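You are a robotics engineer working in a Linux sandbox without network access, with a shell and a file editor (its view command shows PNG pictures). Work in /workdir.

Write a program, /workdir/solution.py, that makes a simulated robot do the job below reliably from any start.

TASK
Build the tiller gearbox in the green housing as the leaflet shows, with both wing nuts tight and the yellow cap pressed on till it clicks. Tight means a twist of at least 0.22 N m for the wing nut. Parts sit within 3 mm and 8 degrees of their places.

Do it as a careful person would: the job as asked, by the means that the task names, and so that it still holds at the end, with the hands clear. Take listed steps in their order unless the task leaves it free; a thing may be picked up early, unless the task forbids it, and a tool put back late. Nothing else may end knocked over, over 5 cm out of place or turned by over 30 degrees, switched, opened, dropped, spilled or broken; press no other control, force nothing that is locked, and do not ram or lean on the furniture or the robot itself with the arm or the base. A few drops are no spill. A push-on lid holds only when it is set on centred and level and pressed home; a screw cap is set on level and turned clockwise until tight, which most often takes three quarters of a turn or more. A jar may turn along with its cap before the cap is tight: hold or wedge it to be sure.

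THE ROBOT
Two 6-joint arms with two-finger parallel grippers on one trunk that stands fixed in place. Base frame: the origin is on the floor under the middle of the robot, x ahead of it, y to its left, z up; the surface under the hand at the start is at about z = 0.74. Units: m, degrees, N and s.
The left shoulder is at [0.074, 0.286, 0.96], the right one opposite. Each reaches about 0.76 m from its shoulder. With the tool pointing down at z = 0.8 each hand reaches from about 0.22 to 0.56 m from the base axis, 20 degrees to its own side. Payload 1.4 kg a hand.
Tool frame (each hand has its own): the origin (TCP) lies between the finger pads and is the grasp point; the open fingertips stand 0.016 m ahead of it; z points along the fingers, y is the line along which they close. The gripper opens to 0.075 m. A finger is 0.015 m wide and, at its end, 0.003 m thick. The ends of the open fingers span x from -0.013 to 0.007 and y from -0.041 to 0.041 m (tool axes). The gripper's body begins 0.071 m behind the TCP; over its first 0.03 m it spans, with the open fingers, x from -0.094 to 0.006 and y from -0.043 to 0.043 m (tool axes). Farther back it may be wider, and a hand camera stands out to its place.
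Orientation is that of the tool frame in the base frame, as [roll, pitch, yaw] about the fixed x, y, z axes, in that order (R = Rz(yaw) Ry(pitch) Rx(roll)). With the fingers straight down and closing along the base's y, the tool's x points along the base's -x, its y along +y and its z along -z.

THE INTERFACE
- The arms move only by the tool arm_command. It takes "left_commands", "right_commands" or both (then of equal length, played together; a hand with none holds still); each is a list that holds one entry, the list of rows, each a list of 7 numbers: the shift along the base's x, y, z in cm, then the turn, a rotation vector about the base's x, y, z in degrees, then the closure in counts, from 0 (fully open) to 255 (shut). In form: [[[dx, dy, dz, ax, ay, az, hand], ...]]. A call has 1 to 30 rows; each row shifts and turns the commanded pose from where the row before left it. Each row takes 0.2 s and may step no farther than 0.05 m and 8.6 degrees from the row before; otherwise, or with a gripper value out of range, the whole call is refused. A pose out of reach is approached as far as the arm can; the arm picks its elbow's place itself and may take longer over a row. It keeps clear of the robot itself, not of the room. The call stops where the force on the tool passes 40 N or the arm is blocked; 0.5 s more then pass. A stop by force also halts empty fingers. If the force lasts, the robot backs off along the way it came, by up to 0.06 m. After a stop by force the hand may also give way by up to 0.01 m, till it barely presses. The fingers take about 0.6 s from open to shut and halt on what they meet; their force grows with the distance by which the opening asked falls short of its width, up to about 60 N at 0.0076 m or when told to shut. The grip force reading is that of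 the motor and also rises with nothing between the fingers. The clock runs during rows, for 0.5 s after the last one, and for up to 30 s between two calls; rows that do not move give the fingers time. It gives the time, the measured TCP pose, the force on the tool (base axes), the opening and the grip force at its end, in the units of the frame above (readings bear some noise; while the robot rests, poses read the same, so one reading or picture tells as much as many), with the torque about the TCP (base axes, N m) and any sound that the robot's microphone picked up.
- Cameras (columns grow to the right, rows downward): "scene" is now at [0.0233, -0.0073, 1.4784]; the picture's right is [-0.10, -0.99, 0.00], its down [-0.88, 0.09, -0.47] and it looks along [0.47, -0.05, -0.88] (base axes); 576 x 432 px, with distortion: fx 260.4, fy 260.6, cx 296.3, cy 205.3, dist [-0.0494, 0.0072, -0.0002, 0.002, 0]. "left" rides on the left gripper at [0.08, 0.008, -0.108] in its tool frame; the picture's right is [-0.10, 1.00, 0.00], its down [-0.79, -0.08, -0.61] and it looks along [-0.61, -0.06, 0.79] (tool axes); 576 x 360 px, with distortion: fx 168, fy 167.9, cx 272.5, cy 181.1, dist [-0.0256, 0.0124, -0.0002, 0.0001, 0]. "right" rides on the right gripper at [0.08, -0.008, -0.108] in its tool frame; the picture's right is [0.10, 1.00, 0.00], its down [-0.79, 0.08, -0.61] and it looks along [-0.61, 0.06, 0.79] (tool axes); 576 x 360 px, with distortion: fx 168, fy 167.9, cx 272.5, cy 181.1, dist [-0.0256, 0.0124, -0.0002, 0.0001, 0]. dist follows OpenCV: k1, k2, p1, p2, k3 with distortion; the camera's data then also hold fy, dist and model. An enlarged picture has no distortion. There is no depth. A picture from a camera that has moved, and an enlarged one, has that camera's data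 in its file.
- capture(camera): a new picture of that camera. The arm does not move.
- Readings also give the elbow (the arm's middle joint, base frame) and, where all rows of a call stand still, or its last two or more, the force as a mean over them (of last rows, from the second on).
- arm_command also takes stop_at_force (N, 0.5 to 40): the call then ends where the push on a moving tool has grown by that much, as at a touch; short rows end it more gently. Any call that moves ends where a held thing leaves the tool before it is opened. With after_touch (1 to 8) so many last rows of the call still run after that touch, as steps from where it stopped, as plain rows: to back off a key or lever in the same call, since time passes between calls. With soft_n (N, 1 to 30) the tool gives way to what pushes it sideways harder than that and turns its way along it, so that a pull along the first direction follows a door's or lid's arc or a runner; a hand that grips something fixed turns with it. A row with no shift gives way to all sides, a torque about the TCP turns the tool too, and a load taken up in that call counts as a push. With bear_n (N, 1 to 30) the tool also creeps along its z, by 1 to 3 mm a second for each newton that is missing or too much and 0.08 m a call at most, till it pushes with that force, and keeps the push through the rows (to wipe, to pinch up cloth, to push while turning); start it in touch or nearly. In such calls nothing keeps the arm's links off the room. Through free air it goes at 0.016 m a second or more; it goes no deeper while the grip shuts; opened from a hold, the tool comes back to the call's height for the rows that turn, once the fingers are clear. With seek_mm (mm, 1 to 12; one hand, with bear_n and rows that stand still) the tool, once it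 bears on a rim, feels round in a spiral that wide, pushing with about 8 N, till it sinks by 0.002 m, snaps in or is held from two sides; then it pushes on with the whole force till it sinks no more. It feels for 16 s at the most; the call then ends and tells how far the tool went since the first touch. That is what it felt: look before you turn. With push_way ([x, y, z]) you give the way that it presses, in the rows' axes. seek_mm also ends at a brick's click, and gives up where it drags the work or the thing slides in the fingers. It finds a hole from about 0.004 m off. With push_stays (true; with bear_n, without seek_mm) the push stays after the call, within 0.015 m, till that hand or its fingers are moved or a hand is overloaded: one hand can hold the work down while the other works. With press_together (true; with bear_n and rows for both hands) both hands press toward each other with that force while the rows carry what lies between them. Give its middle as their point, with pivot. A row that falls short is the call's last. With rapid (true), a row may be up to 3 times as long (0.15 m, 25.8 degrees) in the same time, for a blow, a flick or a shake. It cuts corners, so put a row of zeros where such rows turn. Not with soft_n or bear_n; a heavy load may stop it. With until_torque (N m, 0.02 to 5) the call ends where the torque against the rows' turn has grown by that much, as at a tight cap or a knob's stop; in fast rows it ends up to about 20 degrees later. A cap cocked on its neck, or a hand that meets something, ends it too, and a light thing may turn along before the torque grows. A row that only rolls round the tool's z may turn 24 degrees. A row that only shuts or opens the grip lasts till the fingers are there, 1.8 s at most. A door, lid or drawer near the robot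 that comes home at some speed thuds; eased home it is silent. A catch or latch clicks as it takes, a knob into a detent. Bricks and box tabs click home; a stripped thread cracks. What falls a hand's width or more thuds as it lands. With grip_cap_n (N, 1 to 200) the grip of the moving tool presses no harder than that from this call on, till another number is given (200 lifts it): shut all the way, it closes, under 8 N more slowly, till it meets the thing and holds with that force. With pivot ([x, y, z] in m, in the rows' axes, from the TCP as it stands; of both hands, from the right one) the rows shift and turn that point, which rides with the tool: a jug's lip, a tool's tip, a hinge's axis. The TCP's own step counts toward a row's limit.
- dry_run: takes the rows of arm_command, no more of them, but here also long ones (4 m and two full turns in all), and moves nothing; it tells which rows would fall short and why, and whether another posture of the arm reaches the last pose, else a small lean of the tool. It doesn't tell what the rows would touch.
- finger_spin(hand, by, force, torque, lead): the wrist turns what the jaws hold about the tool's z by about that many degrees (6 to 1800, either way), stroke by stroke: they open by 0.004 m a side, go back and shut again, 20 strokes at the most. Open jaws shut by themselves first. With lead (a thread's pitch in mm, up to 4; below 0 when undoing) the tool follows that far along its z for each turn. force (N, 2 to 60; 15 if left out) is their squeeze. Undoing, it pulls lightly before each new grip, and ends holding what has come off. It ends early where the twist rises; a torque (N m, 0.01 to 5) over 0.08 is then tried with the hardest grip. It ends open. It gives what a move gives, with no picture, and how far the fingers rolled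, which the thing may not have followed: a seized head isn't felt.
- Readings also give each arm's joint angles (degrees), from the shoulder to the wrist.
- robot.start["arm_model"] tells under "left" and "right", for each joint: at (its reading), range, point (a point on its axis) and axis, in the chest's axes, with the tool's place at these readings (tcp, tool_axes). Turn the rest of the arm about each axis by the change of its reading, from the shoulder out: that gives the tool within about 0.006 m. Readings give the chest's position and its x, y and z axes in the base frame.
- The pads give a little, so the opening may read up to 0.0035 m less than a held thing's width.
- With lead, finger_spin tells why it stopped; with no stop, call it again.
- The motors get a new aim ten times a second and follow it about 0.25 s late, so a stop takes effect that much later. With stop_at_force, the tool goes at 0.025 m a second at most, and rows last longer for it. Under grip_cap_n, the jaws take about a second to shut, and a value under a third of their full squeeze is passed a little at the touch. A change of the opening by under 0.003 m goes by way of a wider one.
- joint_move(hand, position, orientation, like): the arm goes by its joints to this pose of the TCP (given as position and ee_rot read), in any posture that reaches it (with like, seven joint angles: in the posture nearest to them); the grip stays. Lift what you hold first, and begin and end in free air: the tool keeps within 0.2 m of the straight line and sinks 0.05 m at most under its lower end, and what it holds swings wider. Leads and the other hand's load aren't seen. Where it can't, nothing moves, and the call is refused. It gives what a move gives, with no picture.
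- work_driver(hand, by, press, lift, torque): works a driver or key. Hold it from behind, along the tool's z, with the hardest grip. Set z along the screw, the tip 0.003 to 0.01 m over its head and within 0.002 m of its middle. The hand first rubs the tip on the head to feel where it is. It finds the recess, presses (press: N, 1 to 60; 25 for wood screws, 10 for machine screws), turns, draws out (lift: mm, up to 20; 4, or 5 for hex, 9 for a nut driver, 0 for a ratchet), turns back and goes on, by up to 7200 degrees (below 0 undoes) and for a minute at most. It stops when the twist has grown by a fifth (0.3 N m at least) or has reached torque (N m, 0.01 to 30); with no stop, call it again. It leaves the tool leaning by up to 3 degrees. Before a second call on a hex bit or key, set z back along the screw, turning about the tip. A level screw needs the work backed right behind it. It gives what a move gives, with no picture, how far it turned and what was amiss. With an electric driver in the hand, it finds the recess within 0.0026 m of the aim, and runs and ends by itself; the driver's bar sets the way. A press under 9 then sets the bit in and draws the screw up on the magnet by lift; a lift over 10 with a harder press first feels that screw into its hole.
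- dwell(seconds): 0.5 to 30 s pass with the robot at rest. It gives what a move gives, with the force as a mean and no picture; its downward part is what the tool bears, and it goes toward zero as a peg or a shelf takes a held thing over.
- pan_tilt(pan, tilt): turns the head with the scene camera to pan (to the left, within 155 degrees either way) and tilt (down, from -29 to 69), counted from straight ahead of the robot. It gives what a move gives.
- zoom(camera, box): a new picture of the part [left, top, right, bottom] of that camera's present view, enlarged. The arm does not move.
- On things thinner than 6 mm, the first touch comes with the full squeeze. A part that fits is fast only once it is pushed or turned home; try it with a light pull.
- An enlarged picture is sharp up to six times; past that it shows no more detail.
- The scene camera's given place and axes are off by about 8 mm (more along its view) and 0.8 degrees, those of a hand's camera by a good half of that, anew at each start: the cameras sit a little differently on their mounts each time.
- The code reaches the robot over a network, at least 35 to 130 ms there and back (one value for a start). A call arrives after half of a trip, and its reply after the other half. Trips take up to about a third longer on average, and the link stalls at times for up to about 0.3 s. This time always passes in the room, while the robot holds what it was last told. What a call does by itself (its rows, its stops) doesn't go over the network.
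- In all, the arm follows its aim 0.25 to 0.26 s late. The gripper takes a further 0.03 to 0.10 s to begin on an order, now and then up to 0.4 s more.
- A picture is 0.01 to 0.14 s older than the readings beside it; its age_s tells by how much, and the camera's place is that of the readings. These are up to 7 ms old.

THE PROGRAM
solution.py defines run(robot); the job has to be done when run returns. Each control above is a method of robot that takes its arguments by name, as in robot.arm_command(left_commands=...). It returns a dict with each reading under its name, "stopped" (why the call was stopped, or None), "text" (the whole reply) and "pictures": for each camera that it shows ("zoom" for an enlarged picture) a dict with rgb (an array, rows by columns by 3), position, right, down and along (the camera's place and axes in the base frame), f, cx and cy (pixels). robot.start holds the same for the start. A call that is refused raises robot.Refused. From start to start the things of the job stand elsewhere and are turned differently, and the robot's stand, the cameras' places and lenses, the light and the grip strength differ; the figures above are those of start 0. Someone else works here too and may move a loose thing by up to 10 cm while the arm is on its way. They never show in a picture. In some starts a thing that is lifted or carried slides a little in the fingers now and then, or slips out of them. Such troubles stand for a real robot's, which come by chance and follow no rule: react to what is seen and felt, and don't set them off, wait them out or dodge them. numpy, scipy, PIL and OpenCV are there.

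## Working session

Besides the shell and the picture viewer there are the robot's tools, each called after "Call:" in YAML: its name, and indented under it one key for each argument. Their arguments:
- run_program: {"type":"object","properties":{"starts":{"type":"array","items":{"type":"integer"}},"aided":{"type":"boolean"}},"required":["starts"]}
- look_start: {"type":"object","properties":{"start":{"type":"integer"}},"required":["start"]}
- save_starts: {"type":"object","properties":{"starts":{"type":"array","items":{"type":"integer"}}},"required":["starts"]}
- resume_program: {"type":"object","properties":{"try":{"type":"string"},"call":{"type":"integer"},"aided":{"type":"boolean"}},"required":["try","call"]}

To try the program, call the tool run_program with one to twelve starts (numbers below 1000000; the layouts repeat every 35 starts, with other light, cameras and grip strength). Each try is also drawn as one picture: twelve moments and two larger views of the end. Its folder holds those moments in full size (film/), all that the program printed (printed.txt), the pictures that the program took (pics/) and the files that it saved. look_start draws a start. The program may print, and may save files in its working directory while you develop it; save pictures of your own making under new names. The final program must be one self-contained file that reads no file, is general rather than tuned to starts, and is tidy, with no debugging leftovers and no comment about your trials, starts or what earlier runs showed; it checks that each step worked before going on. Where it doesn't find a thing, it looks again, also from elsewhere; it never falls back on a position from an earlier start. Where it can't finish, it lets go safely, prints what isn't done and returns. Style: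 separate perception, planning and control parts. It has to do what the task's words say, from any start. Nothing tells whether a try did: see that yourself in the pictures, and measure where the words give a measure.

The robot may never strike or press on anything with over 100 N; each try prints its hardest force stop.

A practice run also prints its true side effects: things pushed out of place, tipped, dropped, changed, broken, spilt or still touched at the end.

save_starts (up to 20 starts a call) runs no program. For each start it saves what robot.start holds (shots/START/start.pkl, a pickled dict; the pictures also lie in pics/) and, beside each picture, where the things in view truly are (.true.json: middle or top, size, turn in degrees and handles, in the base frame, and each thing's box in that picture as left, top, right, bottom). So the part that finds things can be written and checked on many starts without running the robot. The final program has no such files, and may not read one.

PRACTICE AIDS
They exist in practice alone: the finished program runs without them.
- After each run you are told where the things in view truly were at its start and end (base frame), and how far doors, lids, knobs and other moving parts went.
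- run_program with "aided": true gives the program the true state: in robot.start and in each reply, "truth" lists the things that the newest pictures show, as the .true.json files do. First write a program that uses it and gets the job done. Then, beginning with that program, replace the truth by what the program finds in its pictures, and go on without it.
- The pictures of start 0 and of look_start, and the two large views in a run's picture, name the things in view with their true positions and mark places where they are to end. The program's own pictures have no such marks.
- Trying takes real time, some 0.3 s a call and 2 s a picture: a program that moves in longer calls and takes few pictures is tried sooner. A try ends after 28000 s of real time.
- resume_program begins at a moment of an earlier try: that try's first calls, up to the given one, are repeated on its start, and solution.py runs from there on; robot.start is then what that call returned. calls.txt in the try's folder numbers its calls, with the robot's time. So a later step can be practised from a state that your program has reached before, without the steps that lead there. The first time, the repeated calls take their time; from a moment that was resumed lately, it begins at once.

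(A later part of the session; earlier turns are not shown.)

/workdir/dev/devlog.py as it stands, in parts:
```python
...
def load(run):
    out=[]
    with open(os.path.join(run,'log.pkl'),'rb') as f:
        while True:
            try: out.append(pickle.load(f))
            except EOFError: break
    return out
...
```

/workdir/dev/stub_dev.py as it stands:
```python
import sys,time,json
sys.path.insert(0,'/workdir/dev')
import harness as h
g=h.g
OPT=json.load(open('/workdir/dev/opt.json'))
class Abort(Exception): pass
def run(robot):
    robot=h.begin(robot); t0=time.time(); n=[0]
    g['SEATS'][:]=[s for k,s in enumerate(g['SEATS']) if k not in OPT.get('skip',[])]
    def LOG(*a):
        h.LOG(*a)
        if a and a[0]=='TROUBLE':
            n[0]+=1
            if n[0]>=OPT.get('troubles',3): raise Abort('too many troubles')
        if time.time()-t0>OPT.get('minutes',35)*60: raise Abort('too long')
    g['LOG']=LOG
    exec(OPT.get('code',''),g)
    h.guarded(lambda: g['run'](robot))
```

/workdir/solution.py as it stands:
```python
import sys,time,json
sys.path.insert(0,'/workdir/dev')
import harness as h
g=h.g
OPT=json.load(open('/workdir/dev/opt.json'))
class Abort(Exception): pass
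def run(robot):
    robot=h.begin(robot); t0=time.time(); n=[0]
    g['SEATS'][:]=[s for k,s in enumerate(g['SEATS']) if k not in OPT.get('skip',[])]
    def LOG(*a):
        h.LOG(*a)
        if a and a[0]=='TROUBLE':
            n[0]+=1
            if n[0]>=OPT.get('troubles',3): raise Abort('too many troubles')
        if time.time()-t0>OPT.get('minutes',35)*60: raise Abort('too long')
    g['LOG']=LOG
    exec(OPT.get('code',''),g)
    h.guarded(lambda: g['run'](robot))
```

```bash
cd /workdir; cat src/g_planner.py
```

```text
# ======================================================================================
# Planning: grips and ways
# ======================================================================================

SPINS, PITCHES = np.arange(0, 360, 15.0), np.arange(-180, 180, 5.0)
BACK_OFF, LIFT, NUT_OPENING = 0.035, 0.03, 0.05
LONG_STROKE, SHORT_STROKE = 195, 120
# Points between a hand's camera and what its fingers hold.
SIGHT_LINE = np.linspace((0.07, 0, -0.092), (0.018, 0, -0.005), 12)


@functools.lru_cache(None)
def probes(opening_mm):
    return Gripper(opening_mm * MM).probes()


def hand_room(tools, opening, things, enough=0.012):
    """How far the hand stays from things at each pose."""
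    points, room = probes(round(opening / MM))
    gripper, robot = points[:, 0] < 0.01, Thing(ROBOT_MARGIN, pose(TABLE_Z * UP))
    return np.minimum(clearance(spread(tools, points), things, room, enough),
                      clearance(spread(tools, points[gripper][::2]), [robot], room[gripper][::2], enough))


def way_out(T, opening):
    """A pose, drawn back along the fingers as far as is needed for the hand to rise past the robot's plate."""
    for out in [T] + [backed(T, back) for back in np.arange(0.015, 0.15, 0.015)]:
        if hand_room(np.array([raised(out, z) for z in np.arange(0.02, 0.15, 0.01)]), opening, []).min() > 0.006:
            return out
    return T


@functools.lru_cache(None)
def own_costs(kind, hold):
    """For each pitch, the cost of a hold: high at the pads' edge, infinite where the fingers strike the part."""
    grips = hold.grips((hold.spins or (90,))[:1], PITCHES)[0]
    room = kind.shape.distance(spread(grips, probes(round(hold.opening / MM - 4))[0])).min(-1)
    x, _, z = np.moveaxis(spread(np.linalg.inv(grips), hold.line) / MM, -1, 0)
    inside = np.min([FRONT_X - x, TIP_Z - z, (x - np.interp(-z, -FINGER[:, 0], FINGER[:, 1])) / 1.37], axis=0).max(-1)
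    costs = hold.cost + (np.maximum(5.5 - inside, 0) / 1.2) ** 2 * (kind is not GASKET)
    return np.where((room > 0.6 * MM) & (PITCHES >= hold.pitches[0]) & (PITCHES <= hold.pitches[1]), costs, np.inf)


def on_table(kind, R, spot):
    """The pose of a part that touches the table with its middle over a spot."""
    height = -((kind.skin - kind.shape.middle) @ R[2]).min()
    return pose(np.r_[spot[:2], TABLE_Z + height] - R @ kind.shape.middle, R)


def is_rolled(kind, T):
    """Whether a part that is put down at this pose is then rolled upright; no hand can turn a fallen nut all the way."""
    return kind is NUT and abs(angle_between(T[:3, 2], UP) - NUT.releases[0]) < 1


def come_to_rest(kind, T):
    """How a part will lie after it is put down on the table."""
    tilt = 0 if is_rolled(kind, T) else min((0, *kind.tilts), key=lambda tilt: abs(tilt - angle_between(T[:3, 2], UP)))
    axis = turn(UP, heading(T[:3, 2])) @ turn([0, 1, 0], tilt) @ UP
    return on_table(kind, swing(T[:3, 2], axis) @ T[:3, :3], apply(T, kind.shape.middle))


class Transfer:
    """One way to move a part: the arm, the hold, the grip in the part's frame and the part's pose at the end.

    stroke: by how many degrees the hand can turn the part clockwise from there. seat: None if it goes to the table.
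    Without a hold, the part is dragged under the shut fingertips.
    """

    def __init__(self, part, arm, hold, grip, goal, cost, stroke):
        self.part, self.arm, self.hold, self.grip, self.goal = part, arm, hold, grip, goal
        self.cost, self.stroke, self.seat = cost, stroke, None


class Planner:
    """Chooses grips and ways that the arms can reach and that keep clear of all on the bench."""

    def __init__(self, bench, arms):
        self.bench, self.arms = bench, arms
        self.whim, self.dice, self.rated = 0.0, np.random.default_rng(0), {}

    def others(self, part):
        return [thing for thing in self.bench.things + self.bench.walls if thing is not part]

    def rate(self, part, tools, opening, rise, drop=0.0, wanted=True):
        """The cost, for each arm, of holding a part with the tool at each pose and rising with it.

        It is high where the hand's camera would not see the part.
        A random share of `whim` is added, so that a step that has failed is tried in another way.
        """
        lean = np.degrees(np.arccos(np.clip(-tools[..., 2, 2], -1, 1)))
        chosen = (lean < 66) & (np.abs(tools[..., 2, 1]) < (0.72 if opening else 1)) & wanted
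        tools, costs = tools[chosen], np.full((len(self.arms), *lean.shape), np.inf)
        poses = np.array([tools, backed(tools, BACK_OFF), raised(tools, rise)])
        slack = np.array([arm.kinematics.slack(arm.solve(poses)).min(0) for arm in self.arms])
        rated = np.where(slack > 2.5, (np.maximum(20 - slack, 0) / 11) ** 2 + 2 * np.maximum(5 - slack, 0), np.inf)
        reached = np.isfinite(rated).any(0)
        room = hand_room(raised(poses[:, reached], drop), opening, self.others(part), 0.008).min(0) / MM
        rated[:, reached] += np.where(room > -1.5, 3 / (room.clip(0) + 1) + 5 * np.maximum(0.6 - room, 0), np.inf)
        sight = clearance(spread(raised(tools[reached], rise - 6 * MM), SIGHT_LINE), self.others(part), floor=0) / MM
        rated[:, reached] += np.clip(8 - sight, 0, 8) / 2
        costs[:, chosen] = rated + (lean[chosen] / 28) ** 2 + self.whim * self.dice.random(rated.shape) ** 0.3
        return costs

    def rate_spins(self, part, hold, goal, opening, rise, drop):
        """The costs of holding a part at its goal for all spins and pitches, remembered while one move is planned."""
        key = (part, *hold.at, *hold.pad, goal.tobytes(), opening)
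        if key not in self.rated:
            self.rated[key] = self.rate(part, goal @ hold.grips(SPINS, PITCHES), opening, rise, drop)
        return self.rated[key]

    def transfers(self, part, T, goals, rise=LIFT, drop=0.0, any_spin=False, stroke=0, righting=()):
        """For each goal that can be reached, the cheapest way to take a part there from the pose T.

        With any_spin the part may end turned about its axis. With a stroke, the open hand must be able to turn that far.
        """
        best = {}
        for hold in (*HOLDS[part.kind], *righting):
            if hold.cost and any(plan.cost < 3 + hold.cost for plan in best.values()):
                break
            # The first spin keeps the fingers level on a leaning part.
            spins = hold.spins or SPINS + (heading(T[2, :2]) if abs(T[2, 2]) < 0.99 else 0)
            grips, opening, own = hold.grips(spins, PITCHES), hold.opening, own_costs(part.kind, hold)
            picks = self.rate(part, T @ grips, opening, LIFT, wanted=np.isfinite(own)) + own
            free = any_spin and hold.axes[2, 2] == 1
            for k, goal in enumerate(goals if np.isfinite(picks).any() else ()):
                if free:
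                    places = self.rate_spins(part, hold, goal, NUT_OPENING if stroke else opening, rise, drop)
                    places = np.max([np.roll(places, n, axis=1) for n in range(stroke // 15 + 1)], axis=0)
                    totals = picks[:, :, None] + places[:, None]
                else:
                    totals = (picks + self.rate(part, goal @ grips, opening, rise, drop, np.isfinite(picks).any(0)))[:, :, None]
                arm, first, last, pitch = np.unravel_index(totals.argmin(), totals.shape)
                if totals.min() < (best[k].cost if k in best else np.inf):
                    end = goal @ spun(SPINS[last] - spins[first]) if free else goal
                    best[k] = Transfer(part, self.arms[arm], hold, grips[first, pitch], end, totals.min(), stroke)
        return sorted(best.values(), key=lambda plan: plan.cost)

    def to_seat(self, part, T, seat):
        """The best way to take a part from the pose T straight to its seat, or None."""
        goals = [self.bench.housing.T @ seat.T @ spun(spin) for spin in seat.spins or (0,)]
        plans = [plan for stroke in ((LONG_STROKE, SHORT_STROKE) if seat.kind is NUT else (0,))
                 for plan in self.transfers(part, T, goals, seat.travel + 0.012, seat.drop, seat.spins is None, stroke)]
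        for plan in plans:
            plan.seat, plan.cost = seat, plan.cost + 5 * (plan.stroke == SHORT_STROKE)
        return min(plans, key=lambda plan: plan.cost, default=None)

    def free_spots(self, part):
        """A few roomy places, away from the table's edge, that both arms or one of them reach with ease."""
        places = np.array([(x, y, 0.005) for x in np.arange(-0.45, 0.46, 0.02) for y in np.arange(-0.18, 0.15, 0.02)])
        grid, brink = apply(self.bench.housing.T, places), np.maximum(-0.1 - places[:, 1], 0) / 0.03
        room = clearance(grid[:, None], self.others(part), enough=0.15, floor=0) - part.shape.extent.min()
        crowding = np.where((room > 0.014) & (grid[:, 0] > 0.2), 0.06 / room.clip(0.01) + brink, np.inf)
        strain = np.array([((np.linalg.norm((grid - arm.kinematics.base)[:, :2], axis=1) - 0.33) / 0.1) ** 2 for arm in self.arms])
        spots = []
        for costs in (strain.max(0), *strain, strain.max(0)):
            costs = costs + crowding + sum(9.0 * (np.linalg.norm(grid - spot, axis=1) < 0.07) for spot in spots)
            spots += [grid[costs.argmin()]] if np.isfinite(costs.min()) else []
        return spots

    def to_table(self, part, R, any_spin):
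        """Ways to put a part down on a free spot, with the attitude R turned to any heading."""
        kind, level = part.kind, abs(R[2, 2]) > 0.99
        headings = [0] if level and any_spin else np.arange(0, 360, 30)
        goals = [on_table(kind, turn(UP, angle) @ R, spot) for spot in self.free_spots(part) for angle in headings]
        goals = [T for T in goals if clearance(apply(T, kind.skin), self.others(part), floor=0) > 0.008]
        righting = RIGHTING_HOLDS.get((kind, round(angle_between(R[:, 2], UP))), ()) if part.tilt > 70 else ()
        return self.transfers(part, part.T, goals, any_spin=any_spin, righting=righting)

    def steps_aside(self, part):
        """Ways to put a part down so that it is easier to take: upright, else nearer to that, else as it lies."""
        kind = part.kind
        if part.tilt < 30:
            yield self.to_table(part, np.eye(3), kind.period < 90)
        for tilt in (0, *kind.releases):
            if min(tilt, 70) + 8 < part.tilt < tilt + 110:
                yield self.to_table(part, turn([0, 1, 0], tilt) @ turn(UP, np.copysign(90, part.T[2, 1])), kind is not NUT or not tilt)
        if part.tilt > 30:
            yield self.to_table(part, come_to_rest(kind, part.T)[:3, :3], False)

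    def by_way_of_table(self, part, seat):
        """The best first step for a part that has to be put down on its way, with the cost of the whole way."""
        best = None
        for rank, steps in enumerate(self.steps_aside(part)):
            for step in steps[:30]:
                if best and step.cost + 4 > best.cost:
                    break
                then = self.to_seat(part, come_to_rest(part.kind, step.goal), seat)
                step.cost += 2 + then.cost if then else 50 + 20 * rank
                best = step if not best or step.cost < best.cost else best
                if then and then.cost < 4:
                    return best
        return best

    def by_dragging(self, part):
        """The best way to draw a part that no hand can take over the table to where one can, or None."""
        line = part.middle + np.outer(np.arange(0, 0.06, MM), UP)
        top = line[clearance(line[:, None], [part], floor=0) < 6.5 * MM][-1] - 2 * MM * UP
        leaning = np.array([pose(top, tool_rotation(yaw, lean)) for yaw in range(0, 360, 6) for lean in range(0, 66, 4)])
        tools = (leaning[:, None] @ np.array([spun(spin) for spin in SPINS]) @ pose(-TIP_Z * MM * UP)).reshape(-1, 4, 4)
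        costs, plans = self.rate(None, tools, 0, 0.02), []
        best = np.argsort(costs.min(0))[:200]
        for way, length in itertools.product(range(0, 360, 30), (0.05, 0.08, 0.12)):
            steps = np.linspace(0, turn(UP, way)[0] * length, 9)
            goal, swept = shifted(part.T, steps[-1]), apply(part.T, part.kind.skin) + steps[:, None]
            if clearance(swept + 4 * MM * UP, self.others(part)).min() > 3 * MM:
                totals = costs[:, best] + np.max([self.rate(part, pose(step) @ tools[best], 0, 0.02) for step in steps[2::2]], axis=0)
                arm, k = np.unravel_index(totals.argmin(), totals.shape)
                for then in self.transfers(part, goal, [goal]) if np.isfinite(totals.min()) else ():
                    cost = totals.min() + then.cost / 2 + 30 * length
                    plans.append(Transfer(part, self.arms[arm], None, inv(part.T) @ tools[best[k]], goal, cost, 0))
        return min(plans, key=lambda plan: plan.cost, default=None)

    def next_move(self, seat):
        """What to move next so that a seat gets filled: its part, or else something in that part's way; or None."""
        parts, self.rated = self.bench.loose_of(seat.kind), {}
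        parts = list(filter(self.bench.on_housing, parts)) or parts
        plans = list(filter(None, (self.to_seat(part, part.T, seat) for part in parts)))
        if all(plan.cost > 7 for plan in plans) and seat.kind is not GASKET:
            plans += filter(None, (self.by_way_of_table(part, seat) for part in parts))
        for part in parts if not plans else ():
            plans += filter(None, [part.kind in SMALL_KINDS and self.by_dragging(part)])
            for other in self.bench.loose:
                if other.kind not in (seat.kind, GASKET) and clearance(part.middle[None], [other], enough=0.06, floor=0) < 0.06:
                    plans += next(filter(None, self.steps_aside(other)), [])[:1]
        return min(plans, key=lambda plan: plan.cost, default=None)

    def resting_place(self, arm, part, held, source):
        """Where a part can be put down as it sits in the hand: where it came from, or on a free spot."""
        kind, angles = part.kind, np.arange(0, 360, 30)
        tilt = kind.tilts[0] if kind in MESHES else 0
        goals = [on_table(kind, turn(UP, a) @ turn([0, 1, 0], tilt) @ turn(UP, spin), spot)
                 for spot in self.free_spots(part) for a in angles for spin in (angles if tilt else [0])]
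        goals = [T for T in goals if clearance(apply(T, kind.skin), self.others(part), floor=0) > 0.008]
        if kind in LARGE_KINDS or not goals:
            return source
        costs = self.rate(part, np.array(goals) @ inv(held), arm.opening + 8 * MM, LIFT, 2 * MM)[self.arms.index(arm)]
        return goals[costs.argmin()] if np.isfinite(costs.min()) else source

    def viewpoints(self, point, distance):
        """Tool poses from which a hand's camera looks down on a point past the fingers, and their costs for each arm."""
        sight, mount = turn([0, 1, 0], -16) @ UP, self.arms[0].mount[:3, 3]
        rotations = [tool_rotation(yaw, pitch) for yaw in np.arange(0, 360, 30) for pitch in (-15, 0, 15, 30)]
        tools = np.array([pose(point - R @ (distance * sight + mount), R) for R in rotations])
        return tools, self.rate(None, tools, 0.075, 0) + [(angle_between(R @ sight, -UP) / 15) ** 2 for R in rotations]

    def lookout(self, point):
        """An arm, and a pose from which it overlooks the table round a point; None if there is none."""
        tools, costs = self.viewpoints(point, 0.29)
        arm, k = np.unravel_index(costs.argmin(), costs.shape)
        return (self.arms[arm], tools[k]) if np.isfinite(costs.min()) else None

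    def vantage(self, arm, point):
        """A pose from which an arm sees a point close by, and from another side than now."""
        tools, costs = self.viewpoints(point, 0.2)
        turned = np.array([angle_between(T[:3, 0], arm.T[:3, 0]) for T in tools])
        return tools[(costs[self.arms.index(arm)] + 20 * (turned < 45) + 2 * self.dice.random(len(tools))).argmin()]

    def opening(self, part, tool, hold):
        """The widest useful opening with which the fingers get round a hold."""
        narrow = hand_room(tool, hold.opening, self.others(part), 0.003)
        for opening in np.arange(hold.width + 18 * MM, hold.opening, -4 * MM):
            if hand_room(tool, opening, self.others(part), 0.003) > narrow - 0.3 * MM:
                return opening
        return hold.opening

    def lifted(self, arm, T, z):
        """Joint angles for the pose T brought up to a height, and drawn toward the shoulder or tilted if need be."""
        T = raised(T, max(z - T[2, 3], 0))
        inward = unit((arm.kinematics.base - T[:3, 3]) * [1, 1, 0])
        options = arm.solve(np.array([shifted(T, inward * d) for d in np.arange(0, 0.15, 0.01)]))
        best = np.argmax(np.minimum(arm.kinematics.slack(options), 5) - 0.6 * np.arange(len(options)))
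        return arm.kinematics.limited(options[best], 2.5)

    def route(self, arm, goal, opening, part=None, held=None):
        """Poses that lead the tool to a goal: out, up, across by the joints, down and in.

        `held` is the pose of a part in the hand. That is carried no higher than the things that it passes call for.
        """
        here, things = arm.T, self.others(part)
        start, end = way_out(here, opening), way_out(goal, opening)
        ways, rooms, rows = [], [], 0
        for z in min(start[2, 3], end[2, 3]) + np.arange(0.005 * self.whim, 0.26, 0.02):
            ends = np.array([self.lifted(arm, T, z) for T in (start, end)])
            if np.isnan(ends).any():
                continue
            rows = rows or 1 + int(max(np.degrees(np.abs(ends[1] - ends[0])).max() / 6, gap(*arm.true_pose(ends))[0] / 0.03))
            across = arm.true_pose(np.linspace(*ends, 3 * rows + 1))
            room = hand_room(across, opening, things, 0.021)
            ways.append(across[::3])
            rooms.append(np.minimum(room, clearance(spread(across @ held, part.kind.skin), things, enough=0.021)) if part else room)
            if rooms[-1].min() > 0.015:
                break
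        top = max(range(len(ways)), key=lambda k: rooms[k].min() - 0.5 * MM * k, default=None)
        if top is None or rooms[top].min() < 0.002:
            raise Trouble("there is no clear way")
        needed = np.max([min(k + 1, top) * ((room < 0.02) | (part is None)) for k, room in enumerate(rooms)], axis=0)
        across = [ways[k][row] for row, k in enumerate(ndimage.maximum_filter1d(needed, 13)[::3])]
        return [start] * (start is not here) + [*across, end] + [goal] * (end is not goal)
```

```bash
cd /workdir; cat src/h_arm.py src/c_seats.py; cat dev/drop.py; cat dev/b.sh
```

```text
# ======================================================================================
# Control: cameras and arms
# ======================================================================================

class Camera:
    """Takes enlarged pictures of places in the room."""

    def __init__(self, robot, name, picture):
        self.robot, self.name = robot, name
        self.f, self.centre = picture["f"], np.array([picture["cx"], picture["cy"]])
        self.size, self.wood = np.array(picture["rgb"].shape[1::-1], float), wood_tint(picture)

    def zoom(self, camera_pose, point, half_width):
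        """A picture round a point, at least half_width wide to each side of it."""
        p = apply(inv(camera_pose), point)
        half = np.clip(self.f * half_width / max(p[2], 0.03), self.size[0] / 13, self.size[0] / 3) * self.size / self.size[0]
        slope = p[:2] / max(p[2], 0.03)
        middle = np.clip(slope * (1 - 0.03 * min(slope @ slope, 2)) * self.f + self.centre, half, self.size - half)
        box = np.r_[middle - half, middle + half].tolist()
        return dict(self.robot.zoom(camera=self.name, box=box)["pictures"]["zoom"], wood=self.wood)


class Head:
    """The scene camera, held in one direction."""

    def __init__(self, robot):
        robot.pan_tilt(pan=0, tilt=62)
        picture = robot.capture(camera="scene")["pictures"]["scene"]
        self.camera, self.pose = Camera(robot, "scene", picture), stated_pose(picture)

    def look(self, point, half_width):
        return View(self.camera.zoom(self.pose, point, half_width), self.pose)

    def level(self, T):
        """Correct the camera's pose so that a thing seen at T stands level on the table; returns its pose then."""
        seen = inv(self.pose) @ T
        self.pose = turned_about(self.pose, self.pose[:3, 3], swing(T[:3, 2], UP))
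        along = self.pose[:3, 2]
        self.pose = shifted(self.pose, along * (TABLE_Z - (self.pose @ seen)[2, 3]) / along[2])
        return self.pose @ seen


class Arm:
    """One arm. Poses given to it are true ones: it learns from pictures how far its joints are from their readings."""

    ROW_SHIFT, ROW_TURN = 0.04, 8.0
    # How large its errors may be: lasting offsets of the joints, the base frame's place, and the joints' play.
    DOUBT = np.r_[np.radians([1, 1, 1.5, 2, 2, 2]), freedom((9, 9, 3), (0.25, 0.25, 0.8)),
                  np.radians([0.15, 0.15, 0.2, 0.35, 0.35, 0.5])]
    STICKING, FADING = np.radians([0.3, 0.6, -1.1, 0.5, 0.4, 0.4]), (1.4, -1.25, 1.1, -0.9, 0.6, -0.3, 0)

    def __init__(self, robot, side):
        start = robot.start
        self.robot, self.side = robot, side
        self.kinematics = Kinematics(start["arm_model"][side], start["chest position"])
        self.camera = Camera(robot, side, start["pictures"][side])
        self.errors, self.doubt = np.zeros(18), np.diag(self.DOUBT ** 2)
        self.closure, self.sag, self.heard = 0, np.zeros(6), ""
        self.note(start)
        self.aim, self.last_seen = self.read, self.joints
        self.stated_mount = inv(self.read) @ stated_pose(start["pictures"][side])
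        self.mount = self.stated_mount
        outward = np.sign(self.kinematics.base[1])
        self.home = pose((0.218, outward * 0.423, 1.03), tool_rotation(outward * 38, 15))

    def note(self, reply):
        rotation = Rotation.from_euler("xyz", reply[self.side + "_ee_rot"], degrees=True).as_matrix()
        self.read = pose(reply[self.side + "_position"], rotation)
        self.joints = np.radians(reply[self.side + "_joint angles"])[Kinematics.JOINTS]
        self.opening = reply[self.side + "_gripper_width"]
        self.force, self.torque = np.array(reply[self.side + "_ft_force"]), np.array(reply[self.side + "_ft_torque"])  # LOG(
        self.heard += str(reply.get("heard") or "")
        if reply.get("heard") or reply.get("stopped"): LOG("HEARD", reply.get("heard"), str(reply.get("stopped"))[:90])

    @property
    def offsets(self):
        return self.errors[:6] + self.errors[12:]

    @property
    def frame(self):
        """Where the robot's base frame lies in the frame of the survey."""
        return stepped(np.eye(4), self.errors[6:12])

    def true_pose(self, q):
        return self.frame @ self.kinematics.forward(q + self.offsets)

    @property
    def T(self):
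        """Where the tool truly is."""
        return self.true_pose(self.joints) @ inv(self.kinematics.forward(self.joints)) @ self.read

    def solve(self, T):
        """The joint readings at which the tool truly has each pose."""
        return self.kinematics.inverse(inv(self.frame) @ T) - self.offsets

    def aim_for(self, T, shake=0.0):
        """The commanded pose that brings the tool to a true pose; shake adds a share of the joints' sticking."""
        q = self.solve(T) + self.sag + shake * self.STICKING
        if np.isnan(q).any():
            raise Trouble("a pose is out of reach")
        return self.kinematics.forward(self.kinematics.limited(q, 0.7))

    def miss(self, T, point):
        """How far a point of the tool is from where the pose T puts it."""
        return apply(T, point) - apply(self.T, point)

    # ---------------------------------------------------------------- pictures

    def look(self, point, half_width):
        picture = self.camera.zoom(self.T @ self.mount, point, half_width)
        self.read = stated_pose(picture) @ inv(self.stated_mount)
        view = View(picture, self.T @ self.mount)
        view.blockers = [(Gripper(self.opening), self.T)]
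        return view

    def calibrate(self):
        """Find how the camera sits on the hand, from the open fingers; against another ground if they do not show well."""
        best = Fit(np.eye(4), 0.45)
        for way in ((0.07, 0, 0), (0.05, -0.06 * np.sign(self.home[1, 3]), 0), None):
            self.note(self.robot.dwell(seconds=0.5))
            picture = self.camera.zoom(self.mount, np.zeros(3), 0.07)
            self.stated_mount = inv(self.read) @ stated_pose(picture)
            guesses = [pose(self.stated_mount[:3, 2] * depth * MM) for depth in range(-32, 33, 4)]
            fit = locate(View(picture, self.stated_mount), Gripper(self.opening), guesses, 0.018, freedom(8, 0.5), keep=6)
            best = max(best, fit, key=lambda fit: fit.score)
            LOG("calibrate %.2f" % fit.score, (fit.T[:3, 3] / MM).round(1))
            if best.score > 0.68 or way is None:
                break
            self.move([shifted(self.T, way)])
        self.mount = inv(best.T) @ self.stated_mount

    def reconcile(self, expected, seen, middle, doubt, blur=np.zeros(3)):
        """Share the gap between a thing's expected pose and the one that the arm makes it out to have.

        `doubt` is the gap's covariance, about the thing's middle, for a faultless arm and picture; `blur` is a shift
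        by which the picture may deceive. Returns the thing's pose as it is to be taken now.
        """
        moved = np.degrees(np.abs(self.joints - self.last_seen).max())
        if moved > 0.05:
            kept = np.r_[np.ones(12), np.full(6, 0.7 * np.exp(-moved / 25))]
            self.errors, self.last_seen = self.errors * kept, self.joints
            self.doubt = self.doubt * np.outer(kept, kept) + np.diag((1.001 - kept ** 2) * self.DOUBT ** 2)
        before, point = self.T, apply(seen, middle)
        by_joints = self.kinematics.jacobian(self.joints + self.offsets, apply(inv(self.frame), point))
        by_frame = np.eye(6)
        by_frame[:3, 3:] = np.cross(np.eye(3), point).T
        J = np.c_[by_joints, by_frame, by_joints]
        blur = np.pad(np.outer(blur, blur), (0, 3))
        trust = np.linalg.inv(J @ self.doubt @ J.T + doubt + blur)
        surprise = trust @ difference(expected @ pose(middle), seen @ pose(middle))
        self.errors = self.errors + self.doubt @ J.T @ surprise
        self.doubt = self.doubt - self.doubt @ J.T @ trust @ J @ self.doubt
        return shifted(self.T @ inv(before) @ seen, (blur @ surprise)[:3])

    # ---------------------------------------------------------------- motion

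    def rows_to(self, target, last, pace):
        """Commanded poses, a row apart, on a straight line."""
        shift, angle = gap(target, last)
        n = max(1, int(np.ceil(max(shift / self.ROW_SHIFT, angle / self.ROW_TURN) / pace)))
        return [blend(last, target, (k + 1) / n) for k in range(n)]

    def send(self, steps, **options):
        """Play rows through commanded poses; a number among them is a row that sets the fingers to that opening."""
        rows, last = [], self.aim
        for step in steps:
            if np.ndim(step) == 0:
                self.closure, step = closure_for(step), last
            for aim in self.rows_to(step, last, 3 if options.get("rapid") else 1.05):
                change, last = difference(aim, last), aim
                rows.append((aim, [*np.r_[change[:3] * 100, np.degrees(change[3:])].round(5).tolist(), self.closure]))
        for first in range(0, len(rows), 30):
            aims, batch = zip(*rows[first:first + 30])
            try:
                reply = self.robot.arm_command(**{self.side + "_commands": [list(batch)]}, **options)
            except self.robot.Refused as refusal:
                raise Trouble(f"a move was refused: {refusal}")
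            self.note(reply)
            short = "out of reach" in reply["text"]
            self.aim = self.read if reply["stopped"] or short else aims[-1]
            if short:
                raise Short("the arm fell short of a pose")
            if reply["stopped"]:
                break
        return reply

    def rows_through(self, path, pace=1.0, start=None):
        """Commanded poses, a row apart, on lines through true poses that are as straight as the joints' ranges allow."""
        aims = [self.aim if start is None else start]
        for target in path:
            aims += self.rows_to(self.aim_for(target), aims[-1], pace)
        q = self.kinematics.inverse(np.array(aims[1:]))
        bent = self.kinematics.forward(self.kinematics.limited(q, 0.7))
        return [aim if np.isnan(other).any() else other for aim, other in zip(aims[1:], bent)]

    def follow(self, steps, **options):
        """Play rows that nothing should stop."""
        reply = self.send(steps, **options)
        if reply["stopped"]:
            raise Trouble("the arm was stopped: " + str(reply["stopped"]))

    def move(self, path, pace=1.0):
        """Go through true poses in free air."""
        self.follow(self.rows_through(path, pace))

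    def swing_home(self):
        """Go from the pose at the start, high over the table, to where the arm hides nothing."""
        ends = self.joints, self.solve(self.home)
        self.move(self.true_pose(np.linspace(*ends, 2 + int(np.degrees(np.abs(ends[1] - ends[0])).max() / 6))[1:]))

    def learn(self, T, share):
        """Take a share of what is missing to the pose T for the joints' sag."""
        self.sag += share * np.nan_to_num(self.solve(T) - self.solve(self.T)).clip(-0.04, 0.04)

    def place(self, path, pace=0.25):
        """Move, and end with a fading shake that frees the joints from their friction."""
        self.follow(self.rows_through(path, pace) + [self.aim_for(path[-1], shake) for shake in self.FADING])

    def settle(self, path, points, within):
        """Move in free air, and correct the aim until some points of the tool are in place."""
        for share in (0.7, 0.5, 0.35, 0.3):
            self.place(path)
            path = path[-1:]
            self.learn(path[0], share)
            LOG("settle", (self.miss(path[0], points) / MM).round(1).ravel())
            if np.linalg.norm(self.miss(path[0], points) * [1, 1, 0.4], axis=-1).max() < within:
                break

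    def lower(self, T, point, until=0.0, most_lag=4 * MM):
        """Go straight down to `until` above the pose T, or till something bears the tool; returns the height left."""
        left = level = -self.miss(T, point)[2]
        while left - level < most_lag and left > until:
            self.follow([self.aim_for(raised(T, level - 7 * MM * min(k / 4, 1)), shake)
                         for k, shake in enumerate((1.0, -1.0, 1.0, -0.8, 0.4, 0), 1)])
            level, left = level - 7 * MM, -self.miss(T, point)[2]
            LOG("lower", "left %.1f level %.1f" % (left / MM, level / MM), (self.miss(T, point)[:2] / MM).round(1), self.force)
        return left


def closure_for(opening):
    return int(np.clip(round(255 * (1 - opening / (FULL_OPENING * MM))), 0, 255))


class Hold:
    """A place where the fingers can take a part, in mm. They close square to the z of `axes` in the part's frame.

    at: the point between the pads. span: how far the touched line runs from there along that z, to both sides.
    pad: how far toward the camera, and how far behind the fingertips, that point lies.
    spins: the headings that the hand may have about that z; any, if empty. spare: the least gap to each open finger.
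    scrapes: the part lies so low that the fingertips have to close along the table.
    """

    def __init__(self, at, width, span, pad, spins=(), cost=0.0, pitches=(-180, 180), axes=np.eye(3), spare=3.5, scrapes=False):
        self.at, self.width, self.spins, self.cost = np.array(at) * MM, width * MM, tuple(spins), cost
        self.opening, self.scrapes = (width + 2 * spare) * MM, scrapes
        self.pad, self.pitches, self.axes = np.array([pad[0], 0, TIP_Z - pad[1]]) * MM, pitches, axes
        self.line = self.at + np.outer(np.linspace(-span, span, 7) * MM, axes[:, 2])

    def grips(self, spins, pitches):
        """The tool's pose in the part's frame for each spin and pitch."""
        about = np.array([pose(self.at, self.axes @ turn(UP, spin)) for spin in spins])
        return about[:, None] @ np.array([pose(rotation=tool_rotation(0, pitch)) for pitch in pitches]) @ pose(-self.pad)


def tip_holds(z, width, span, cost=0.0, **limits):
    """Holds near the ends of the fingers: in the middle, deeper, and toward either corner for a pitched hand."""
    pads = (((0, 3.5), 0), ((-1, 6), 0.2), ((3, 3.5), 0.3), ((-3, 3.5), 0.3), ((-3.5, 2.5), 0.4), ((-3, 8), 0.4))
    return [Hold((0, 0, z), width, span, pad, cost=cost + extra, **limits) for pad, extra in pads]


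ALONG_WINGS = np.array([0, 180, 15, 195, -15, 165])
ASKEW_TO_WINGS = np.array([30, 210, -30, 150, 48, 228, -48, 132])
HOLDS = {
    BUSH: tip_holds(18, 25.6, 3) + [Hold((0, 0, 5), 17.7, 3.8, pad, cost=1.0) for pad in ((2.5, 6), (-3, 7))],
    PINION: [Hold((0, 0, 66), 11.9, 11, (-3, 10)), *tip_holds(56, 11.9, 11, 1.0)[1:4]],
    DOUBLE: [Hold((0, 0, 55), 11.9, 6.5, (-2, 7))] + tip_holds(55, 11.9, 6.5, 0.6)[2:4],
    OUTPUT: [Hold((0, 0, 73), 11.9, 11, (-3, 10))],
    DOWEL: tip_holds(18, 10, 4) + tip_holds(12, 23.8, 2.5, 1.0, spins=(0, 180), axes=turn([1, 0, 0], 90))[:1],
    GASKET: [Hold((x, y, 0.7), 8.9, 0.7, (-0.5, behind), (0, 180), cost, scrapes=behind < 1) for behind, cost, places in
             ((3.5, 0, (-28, -21, 21, 28)), (3.5, 2, (-40, 40)), (0.4, 3, (-40, -21, 21, 40))) for x in places for y in (44.45, -44.45)],
    COVER: [Hold((SHAFT_X[1], 0, 35), 27.6, 7, (-2, 7))],
    NUT: [*tip_holds(6.5, 16, 4, spins=ALONG_WINGS)[:4],
          *(Hold((0, 0, 12.7), 37.2, 1, pad, ALONG_WINGS + 90, 1.5, (-25, 50)) for pad in ((-2.5, 8), (0, 5.5))),
          *tip_holds(6.5, 16, 4, 4.0, spins=ASKEW_TO_WINGS, spare=8.5)[:4]],
    CAP: tip_holds(6.5, 34, 4),
}
# Holds that serve only to put a fallen part down at a tilt that is a step toward standing it up.
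RIGHTING_HOLDS = {
    (DOUBLE, 53): tip_holds(25, 62.5, 5, 1.0)[1::4],
    (OUTPUT, 60): tip_holds(39, 66.5, 5, 1.0)[1::4],
    (NUT, 62): tip_holds(12.7, 37.2, 1, 4.5, spins=(90, 270)),
    (NUT, 128): [Hold((0, 6 * s, 5.45), 10.9, 2, (0.7, 3.5), (0, 180), 0.0, (-25, 25), turn([1, 0, 0], -90 * s), 3) for s in (1, -1)],
}


class Seat:
    """Where a part belongs, in the housing's frame in mm.

    entry: the height of the part's origin at which it first meets the gearbox. drop: how far above its seat it
    may be let go. spins: the turns about its axis that it may have there; any, if None.
    """

    def __init__(self, name, kind, at, entry, drop, spins=None):
        self.name, self.kind, self.spins = name, kind, spins
        self.T, self.travel, self.drop = pose(np.array(at) * MM), (entry - at[2]) * MM, drop * MM


# For a gear: the gear that drives it, and the teeth of the two wheels that meet.
MESHES = {DOUBLE: (PINION, 12, 30), OUTPUT: (DOUBLE, 14, 32)}
COVER_Z = RIM_Z + GASKET_THICKNESS - 0.3
SEATS = [Seat(name + " bush", BUSH, (x, 0, 15.3), BOSS_Z, 4) for name, x in zip(("input", "middle", "output"), SHAFT_X)]
SEATS += [Seat(kind.name, kind, (x, 0, 17.3), 37, 2.5) for kind, x in zip((PINION, DOUBLE, OUTPUT), SHAFT_X)]
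SEATS += [Seat(name + " dowel", DOWEL, (0, y, 34.5), RIM_Z, 3.5) for name, y in (("far", DOWEL_Y), ("near", -DOWEL_Y))]
SEATS += [Seat("gasket", GASKET, (0, 0, RIM_Z), STUD_Z, 6, (0, 180)), Seat("cover", COVER, (0, 0, COVER_Z), 88, 2.5, (0,))]
SEATS += [Seat(name + " wing nut", NUT, (x, 0, COVER_Z + 23), STUD_Z, 0) for name, x in (("left", -STUD_X), ("right", STUD_X))]
SEATS += [Seat("cap", CAP, (SHAFT_X[1], 0, COVER_Z + 34), COVER_Z + 43, 4.5)]
# dev only: opens the fingers part-way through a carry, to practise recovery. DROPS = {seat index: [fractions]}
_bring=Hand.bring
def bring(self,transfer):
    fr=DROPS.get(transfer.seat.name)
    if not fr: return _bring(self,transfer)
    f=fr.pop(0); arm=self.arm; seat=transfer.seat; goal=transfer.goal
    if not seat.spins: goal=goal@spun(spin_between(goal,goal@transfer.grip@self.held))
    if f<0:
        pl=self.planner; kind=self.part.kind
        goals=[raised(on_table(kind,turn(UP,a)@turn([0,1,0],-f)@turn(UP,s),spot),z) for z in (0.02,0.04) for spot in pl.free_spots(self.part) for a in range(0,360,20) for s in (60,90,120,-60,-90,-120)]
        tools=np.array(goals)@inv(self.held)
        costs=-np.minimum(arm.kinematics.slack(arm.solve(tools)),12)+100*(hand_room(tools,0.04,pl.others(self.part),0.01)<0.006)+100*(tools[:,0,3]<0.3)+tools[:,2,3]*50+tools[:,2,2]*3
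        T=goals[costs.argmin()]@inv(self.held); self.travel(raised(T,0.02)); arm.move([T],0.4); LOG('DROP tilted',costs.min(),(arm.T@self.held)[:3,3]); arm.send([0.04]); arm.send([arm.aim]*2); arm.move([backed(T,0.04)])
        raise Trouble('test drop')
    path=self.planner.route(arm,raised(goal,seat.travel+0.011)@inv(self.held),arm.opening,self.part,self.held)
    rows=arm.rows_through(path); n=max(1,int(f*len(rows)))
    arm.send(rows[:n]); LOG('DROP',seat.name,(arm.T@self.held)[:3,3])
    arm.send([self.hold.width+0.02]); arm.send([arm.aim]*2)
    raise Trouble('test drop')
Hand.bring=bring
_lo=Bench.loose_of
Bench.loose_of=lambda s,k: [p for p in _lo(s,k) if p.tilt>30] or [p for p in _lo(s,k) if getattr(p,"put",0)] or _lo(s,k)
_put=Hand.put_down
def put_down(self,goal):
    self.part.put=1; _put(self,goal); LOG('PUT',goal[:3,3])
Hand.put_down=put_down
if globals().get('NO_SCREW'):
    def start_thread(self):
        self.hand.bring(self.transfer); LOG('AT STUD'); raise SystemError('done')
    NutTurner.start_thread=start_thread
#!/bin/bash
# b.sh RUN [first last]: terse log
python3 /workdir/dev/brief.py "$@" | grep -v "^[0-9]* stock\|farther" | cut -c1-${W:-260} | sed -E 's/ \[0\.[0-9]+ 0\.[0-9]+ [0-9.]+ [0-9.]+ [0-9.]+ [0-9.]+ ?\]//'
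```

```bash
cd /workdir; cat > dev/opt.json <<'E'
{"troubles": 4, "minutes": 7, "skip": [0,1,2,3,4,5,6,7,8,9,11,12], "code": "DROPS={}; NO_SCREW=True; exec(open('/workdir/dev/drop.py').read())"}
E
ls runs | tail -20; sed -n 60,68p runs/036_start3/calls.txt | cut -c1-200
```

```text
032_start7
033_start7
034_start3
035_start3
036_start3
037_start38
038_start3
039_start19
040_start19
041_start19
042_start19
043_start19
043_start2
044_start20
044_start21
046_start21
047_start56
048_start3
049_start3
050_start3
60 94.2 s zoom
61 94.3 s zoom
62 94.5 s zoom
63 94.7 s zoom
64 94.8 s zoom
65 94.9 s zoom
66 128.7 s arm_command
67 128.8 s zoom
68 132.2 s arm_command
```

Call:
resume_program:
  try: "036_start3"
  call: 65

```text
start 3: the program ran to its end; ended at 95 s after 0 calls; force stops 0; side effects: none; picture: runs/051_start3/film.png
truly, at the start (base frame, m): flanged bush middle [0.577, -0.163, 0.751], turned 148.0 degrees; flanged bush middle [0.42, -0.213, 0.76], turned -21.0 degrees; flanged bush middle [0.238, 0.105, 0.751], turned -171.0 degrees; input pinion middle [0.273, -0.276, 0.789], turned 74.0 degrees; double gear middle [0.562, 0.056, 0.772], turned -11.0 degrees; output gear middle [0.325, -0.099, 0.784], turned 46.0 degrees; dowel pin middle [0.227, 0.029, 0.752], turned 83.0 degrees; dowel pin middle [0.208, -0.032, 0.752], turned 30.0 degrees; red housing gasket middle [0.3, 0.33, 0.758], turned -90.0 degrees; gear cover middle [0.493, 0.335, 0.761], turned -106.0 degrees; wing nut middle [0.285, 0.033, 0.749], turned -97.0 degrees; wing nut middle [0.287, 0.127, 0.749], turned 48.0 degrees; yellow blanking cap middle [0.646, -0.269, 0.745], turned -89.0 degrees; gearbox leaflet middle [0.733, 0.053, 0.873], turned -86.0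 degrees
truly, at the end (base frame, m): flanged bush middle [0.577, -0.163, 0.751], turned 148.0 degrees; flanged bush middle [0.42, -0.213, 0.76], turned -21.0 degrees; flanged bush middle [0.238, 0.105, 0.751], turned -171.0 degrees; input pinion middle [0.273, -0.276, 0.789], turned 74.0 degrees; double gear middle [0.562, 0.056, 0.772], turned -11.0 degrees; output gear middle [0.325, -0.099, 0.784], turned 46.0 degrees; dowel pin middle [0.227, 0.029, 0.752], turned 83.0 degrees; dowel pin middle [0.208, -0.032, 0.752], turned 30.0 degrees; red housing gasket middle [0.3, 0.33, 0.758], turned -90.0 degrees; gear cover middle [0.493, 0.335, 0.761], turned -106.0 degrees; wing nut middle [0.285, 0.033, 0.749], turned -97.0 degrees; wing nut middle [0.275, 0.126, 0.748], turned 30.0 degrees; yellow blanking cap middle [0.646, -0.269, 0.745], turned -89.0 degrees
workdir/dev/harness.py", line 79, in guarded
    try: fn()
         ~~^^
  File "solution.py", line 18, in <lambda>
    h.guarded(lambda: g['run'](robot))
                      ~~~~~~~~^^^^^^^
  File "/workdir/src/j_job.py", line 122, in run
    job = Job(robot)
  File "/workdir/src/j_job.py", line 15, in __init__
    arms = [Arm(robot, side) for side in ("left", "right")]
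            ~~~^^^^^^^^^^^^^
  File "/workdir/src/h_arm.py", line 58, in __init__
    self.camera = Camera(robot, side, start["pictures"][side])
                                      ~~~~~~~~~~~~~~~~~^^^^^^
KeyError: 'left'
```

```bash
cd /workdir; ls dev; cat dev/devlog.py; grep -l "arm_model" dev/*.py; tail -5 runs/036_start3/out.txt | cut -c1-300
```

```text
__pycache__
b.sh
backlash.py
brief.py
build.py
devlog.py
drop.py
e1.py
e2.py
ed.py
fit_housing.py
fit_parts.py
fit_parts2.py
grab.py
harness.py
lint.py
modelfit.py
old_b_solids.py
opt.json
pl.py
probe.py
r1.py
r2.py
r3.py
r4.py
r5.py
r6.py
raw.py
replay.py
rimfit.py
simple.py
stiff.py
stub_dev.py
stub_full.py
stub_main.py
stub_multi.py
stub_survey.py
survey_data.py
t1.py
t10.py
t11.py
t12.py
t13.py
t13b.py
t14.py
t15.py
t16.py
t17.py
t18.py
t19.py
t2.py
t20.py
t21.py
t22.py
t22a.py
t22b.py
t23.py
t24.py
t25.py
t3.py
t4.py
t5.py
t6.py
t7.py
t8.py
times.py
truthbench.py
vis.py
"""Logging proxy for development runs."""
import pickle, os, time, cv2, numpy as np
class Logged:
    def __init__(s, robot):
        s._r=robot; s.Refused=robot.Refused; s.start=robot.start; s.n=0
        os.makedirs('my',exist_ok=True); s.f=open('log.pkl','wb'); s._save('start',{},robot.start)
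    def _save(s,name,kw,r,dt=0):
        q=dict(r); q['pictures']={}
        for c,p in r.get('pictures',{}).items():
            fn=f'my/{s.n:04d}_{kw.get("camera",c)}.png'
            cv2.imwrite(fn,np.ascontiguousarray(p['rgb'][:,:,::-1]),[cv2.IMWRITE_PNG_COMPRESSION,1])
            q['pictures'][c]={**{k:v for k,v in p.items() if k!='rgb'},'file':fn}
        pickle.dump((s.n,name,kw,q,dt),s.f); s.f.flush()
    def __getattr__(s,name):
        fn=getattr(s._r,name)
        def call(**kw):
            t=time.time(); r=fn(**kw); s.n+=1; s._save(name,kw,r,time.time()-t); return r
        return call
def load(run):
    out=[]
    with open(os.path.join(run,'log.pkl'),'rb') as f:
        while True:
            try: out.append(pickle.load(f))
            except EOFError: break
    return out
def pic(run,entry):
    p=dict(next(iter(entry[3]['pictures'].values())))
    p['rgb']=cv2.imread(os.path.join(run,p['file']))[:,:,::-1].copy(); return p
dev/backlash.py
dev/stiff.py
    self.start_thread()
    ~~~~~~~~~~~~~~~~~^^
  File "<string>", line 26, in start_thread
SystemError: done
```

```bash
cd /workdir; cat > dev/resumed.py <<'E'
# dev only: make robot.start whole after resume_program
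def mend(robot, run):
    import pickle
    first=pickle.load(open(f'/workdir/runs/{run}/log.pkl','rb'))[3]
    pics={}
    for c in ('left','right','scene'):
        r=robot.capture(camera=c); pics[c]=r['pictures'][c]
    r=dict(r); r['pictures']=pics; r['arm_model']=first['arm_model']; r.setdefault('chest position',first['chest position'])
    robot.start=r
E
python3 - <<'E'
s=open('/workdir/dev/stub_dev.py').read()
if 'resumed' not in s:
    s=s.replace("    g['SEATS'][:]","    if OPT.get('resumed'):\n        import resumed; resumed.mend(robot,OPT['resumed'])\n    g['SEATS'][:]")
open('/workdir/dev/stub_dev.py','w').write(s)
E
cp dev/stub_dev.py solution.py
grep -nE "PLAN|TROUBLE|gripped|DROP|stock" runs/036_start3/out.txt | cut -c1-160 | head -20
cat > dev/opt.json <<'E'
{"resumed":"036_start3","troubles": 4, "minutes": 7, "skip": [0,1,2,3,4,5,6,7,8,9,11,12], "code": "DROPS={}; NO_SCREW=True; exec(open('/workdir/dev/drop.py').read())"}
E
```

```text
2:  30   69s stock gasket 0.78 [0.304 0.329 0.758] t0; cover 0.76 [0.496 0.333 0.762] t0; wing nut 0.66 [0.288 0.032 0.75 ] t1; wing nut 0.65 [0.29  0.126 0.75 
3:  30   70s PLAN left wing nut left cost 1.1 wing nut [0.29  0.126 0.75 ] lean 1 
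9:  40   93s gripped 14.5 of 16.0
12:  44  100s DROP tilted 2 [0.29  0.11  0.818]
13:  46  101s TROUBLE left wing nut test drop
14:  65  160s stock gasket 0.78 [0.304 0.329 0.758] t0; cover 0.76 [0.496 0.333 0.762] t0; wing nut 0.66 [0.288 0.032 0.75 ] t1; dowel 0.71 [ 0.211 -0.033  0.75
15:  65  220s PLAN left wing nut left cost 79.8 wing nut [0.306 0.138 0.748] lean 6 [ 0.283 -0.012  0.749]
19:  70  237s gripped 36.6 of 37.2
26:  77  258s PLAN left wing nut right cost 19.8 wing nut [ 0.285 -0.023  0.748] lean 35 [ 0.245 -0.078  0.743]
30:  84  284s PLAN left wing nut right cost 19.6 wing nut [ 0.285 -0.023  0.748] lean 35 [ 0.245 -0.078  0.743]
36:  92  297s gripped 0.1 of 37.2
37:  93  299s TROUBLE left wing nut the fingers missed the wing nut
38: 113  348s stock gasket 0.78 [0.304 0.329 0.758] t0; cover 0.76 [0.496 0.333 0.762] t0; wing nut 0.65 [0.289 0.036 0.75 ] t1; dowel 0.71 [ 0.211 -0.033  0.75
39: 113  348s PLAN left wing nut left cost 1.1 wing nut [0.289 0.036 0.75 ] lean 1 
41: 116  362s TROUBLE left wing nut the wing nut is not where it was seen
42: 135  410s stock gasket 0.78 [0.304 0.329 0.758] t0; cover 0.76 [0.496 0.333 0.762] t0; wing nut 0.67 [0.305 0.102 0.75 ] t1; dowel 0.71 [ 0.211 -0.033  0.75
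43: 135  410s PLAN left wing nut left cost 1.1 wing nut [0.305 0.102 0.75 ] lean 1 
46: 140  429s gripped 14.3 of 16.0
```

Call:
resume_program:
  try: "036_start3"
  call: 65

```text
start 3: the program ran to its end; ended at 95 s after 3 calls; force stops 0; side effects: none; picture: runs/052_start3/film.png
truly, at the start (base frame, m): flanged bush middle [0.577, -0.163, 0.751], turned 148.0 degrees; flanged bush middle [0.42, -0.213, 0.76], turned -21.0 degrees; flanged bush middle [0.238, 0.105, 0.751], turned -171.0 degrees; input pinion middle [0.273, -0.276, 0.789], turned 74.0 degrees; double gear middle [0.562, 0.056, 0.772], turned -11.0 degrees; output gear middle [0.325, -0.099, 0.784], turned 46.0 degrees; dowel pin middle [0.227, 0.029, 0.752], turned 83.0 degrees; dowel pin middle [0.208, -0.032, 0.752], turned 30.0 degrees; red housing gasket middle [0.3, 0.33, 0.758], turned -90.0 degrees; gear cover middle [0.493, 0.335, 0.761], turned -106.0 degrees; wing nut middle [0.285, 0.033, 0.749], turned -97.0 degrees; wing nut middle [0.287, 0.127, 0.749], turned 48.0 degrees; yellow blanking cap middle [0.646, -0.269, 0.745], turned -89.0 degrees; gearbox leaflet middle [0.733, 0.053, 0.873], turned -86.0 degrees
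truly, at the end (base frame, m): flanged bush middle [0.577, -0.163, 0.751], turned 148.0 degrees; flanged bush middle [0.42, -0.213, 0.76], turned -21.0 degrees; flanged bush middle [0.238, 0.105, 0.751], turned -171.0 degrees; input pinion middle [0.273, -0.276, 0.789], turned 74.0 degrees; double gear middle [0.562, 0.056, 0.772], turned -11.0 degrees; output gear middle [0.325, -0.099, 0.784], turned 46.0 degrees; red housing gasket middle [0.3, 0.33, 0.758], turned -90.0 degrees; gear cover middle [0.493, 0.335, 0.761], turned -106.0 degrees; wing nut middle [0.285, 0.033, 0.749], turned -97.0 degrees; wing nut middle [0.275, 0.126, 0.748], turned 30.0 degrees; yellow blanking cap middle [0.646, -0.269, 0.745], turned -89.0 degrees
un'](robot))
                      ~~~~~~~~^^^^^^^
  File "/workdir/src/j_job.py", line 122, in run
    job = Job(robot)
  File "/workdir/src/j_job.py", line 15, in __init__
    arms = [Arm(robot, side) for side in ("left", "right")]
            ~~~^^^^^^^^^^^^^
  File "/workdir/src/h_arm.py", line 61, in __init__
    self.note(start)
    ~~~~~~~~~^^^^^^^
  File "/workdir/src/h_arm.py", line 69, in note
    rotation = Rotation.from_euler("xyz", reply[self.side + "_ee_rot"], degrees=True).as_matrix()
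                                          ~~~~~^^^^^^^^^^^^^^^^^^^^^^^
KeyError: 'left_ee_rot'
```

```bash
cd /workdir; sed -i "s/    r=dict(r); r\['pictures'\]=pics/    r=dict(robot.dwell(seconds=0.5)); r['pictures']=pics/" dev/resumed.py; cat dev/resumed.py
```

```text
# dev only: make robot.start whole after resume_program
def mend(robot, run):
    import pickle
    first=pickle.load(open(f'/workdir/runs/{run}/log.pkl','rb'))[3]
    pics={}
    for c in ('left','right','scene'):
        r=robot.capture(camera=c); pics[c]=r['pictures'][c]
    r=dict(robot.dwell(seconds=0.5)); r['pictures']=pics; r['arm_model']=first['arm_model']; r.setdefault('chest position',first['chest position'])
    robot.start=r
```

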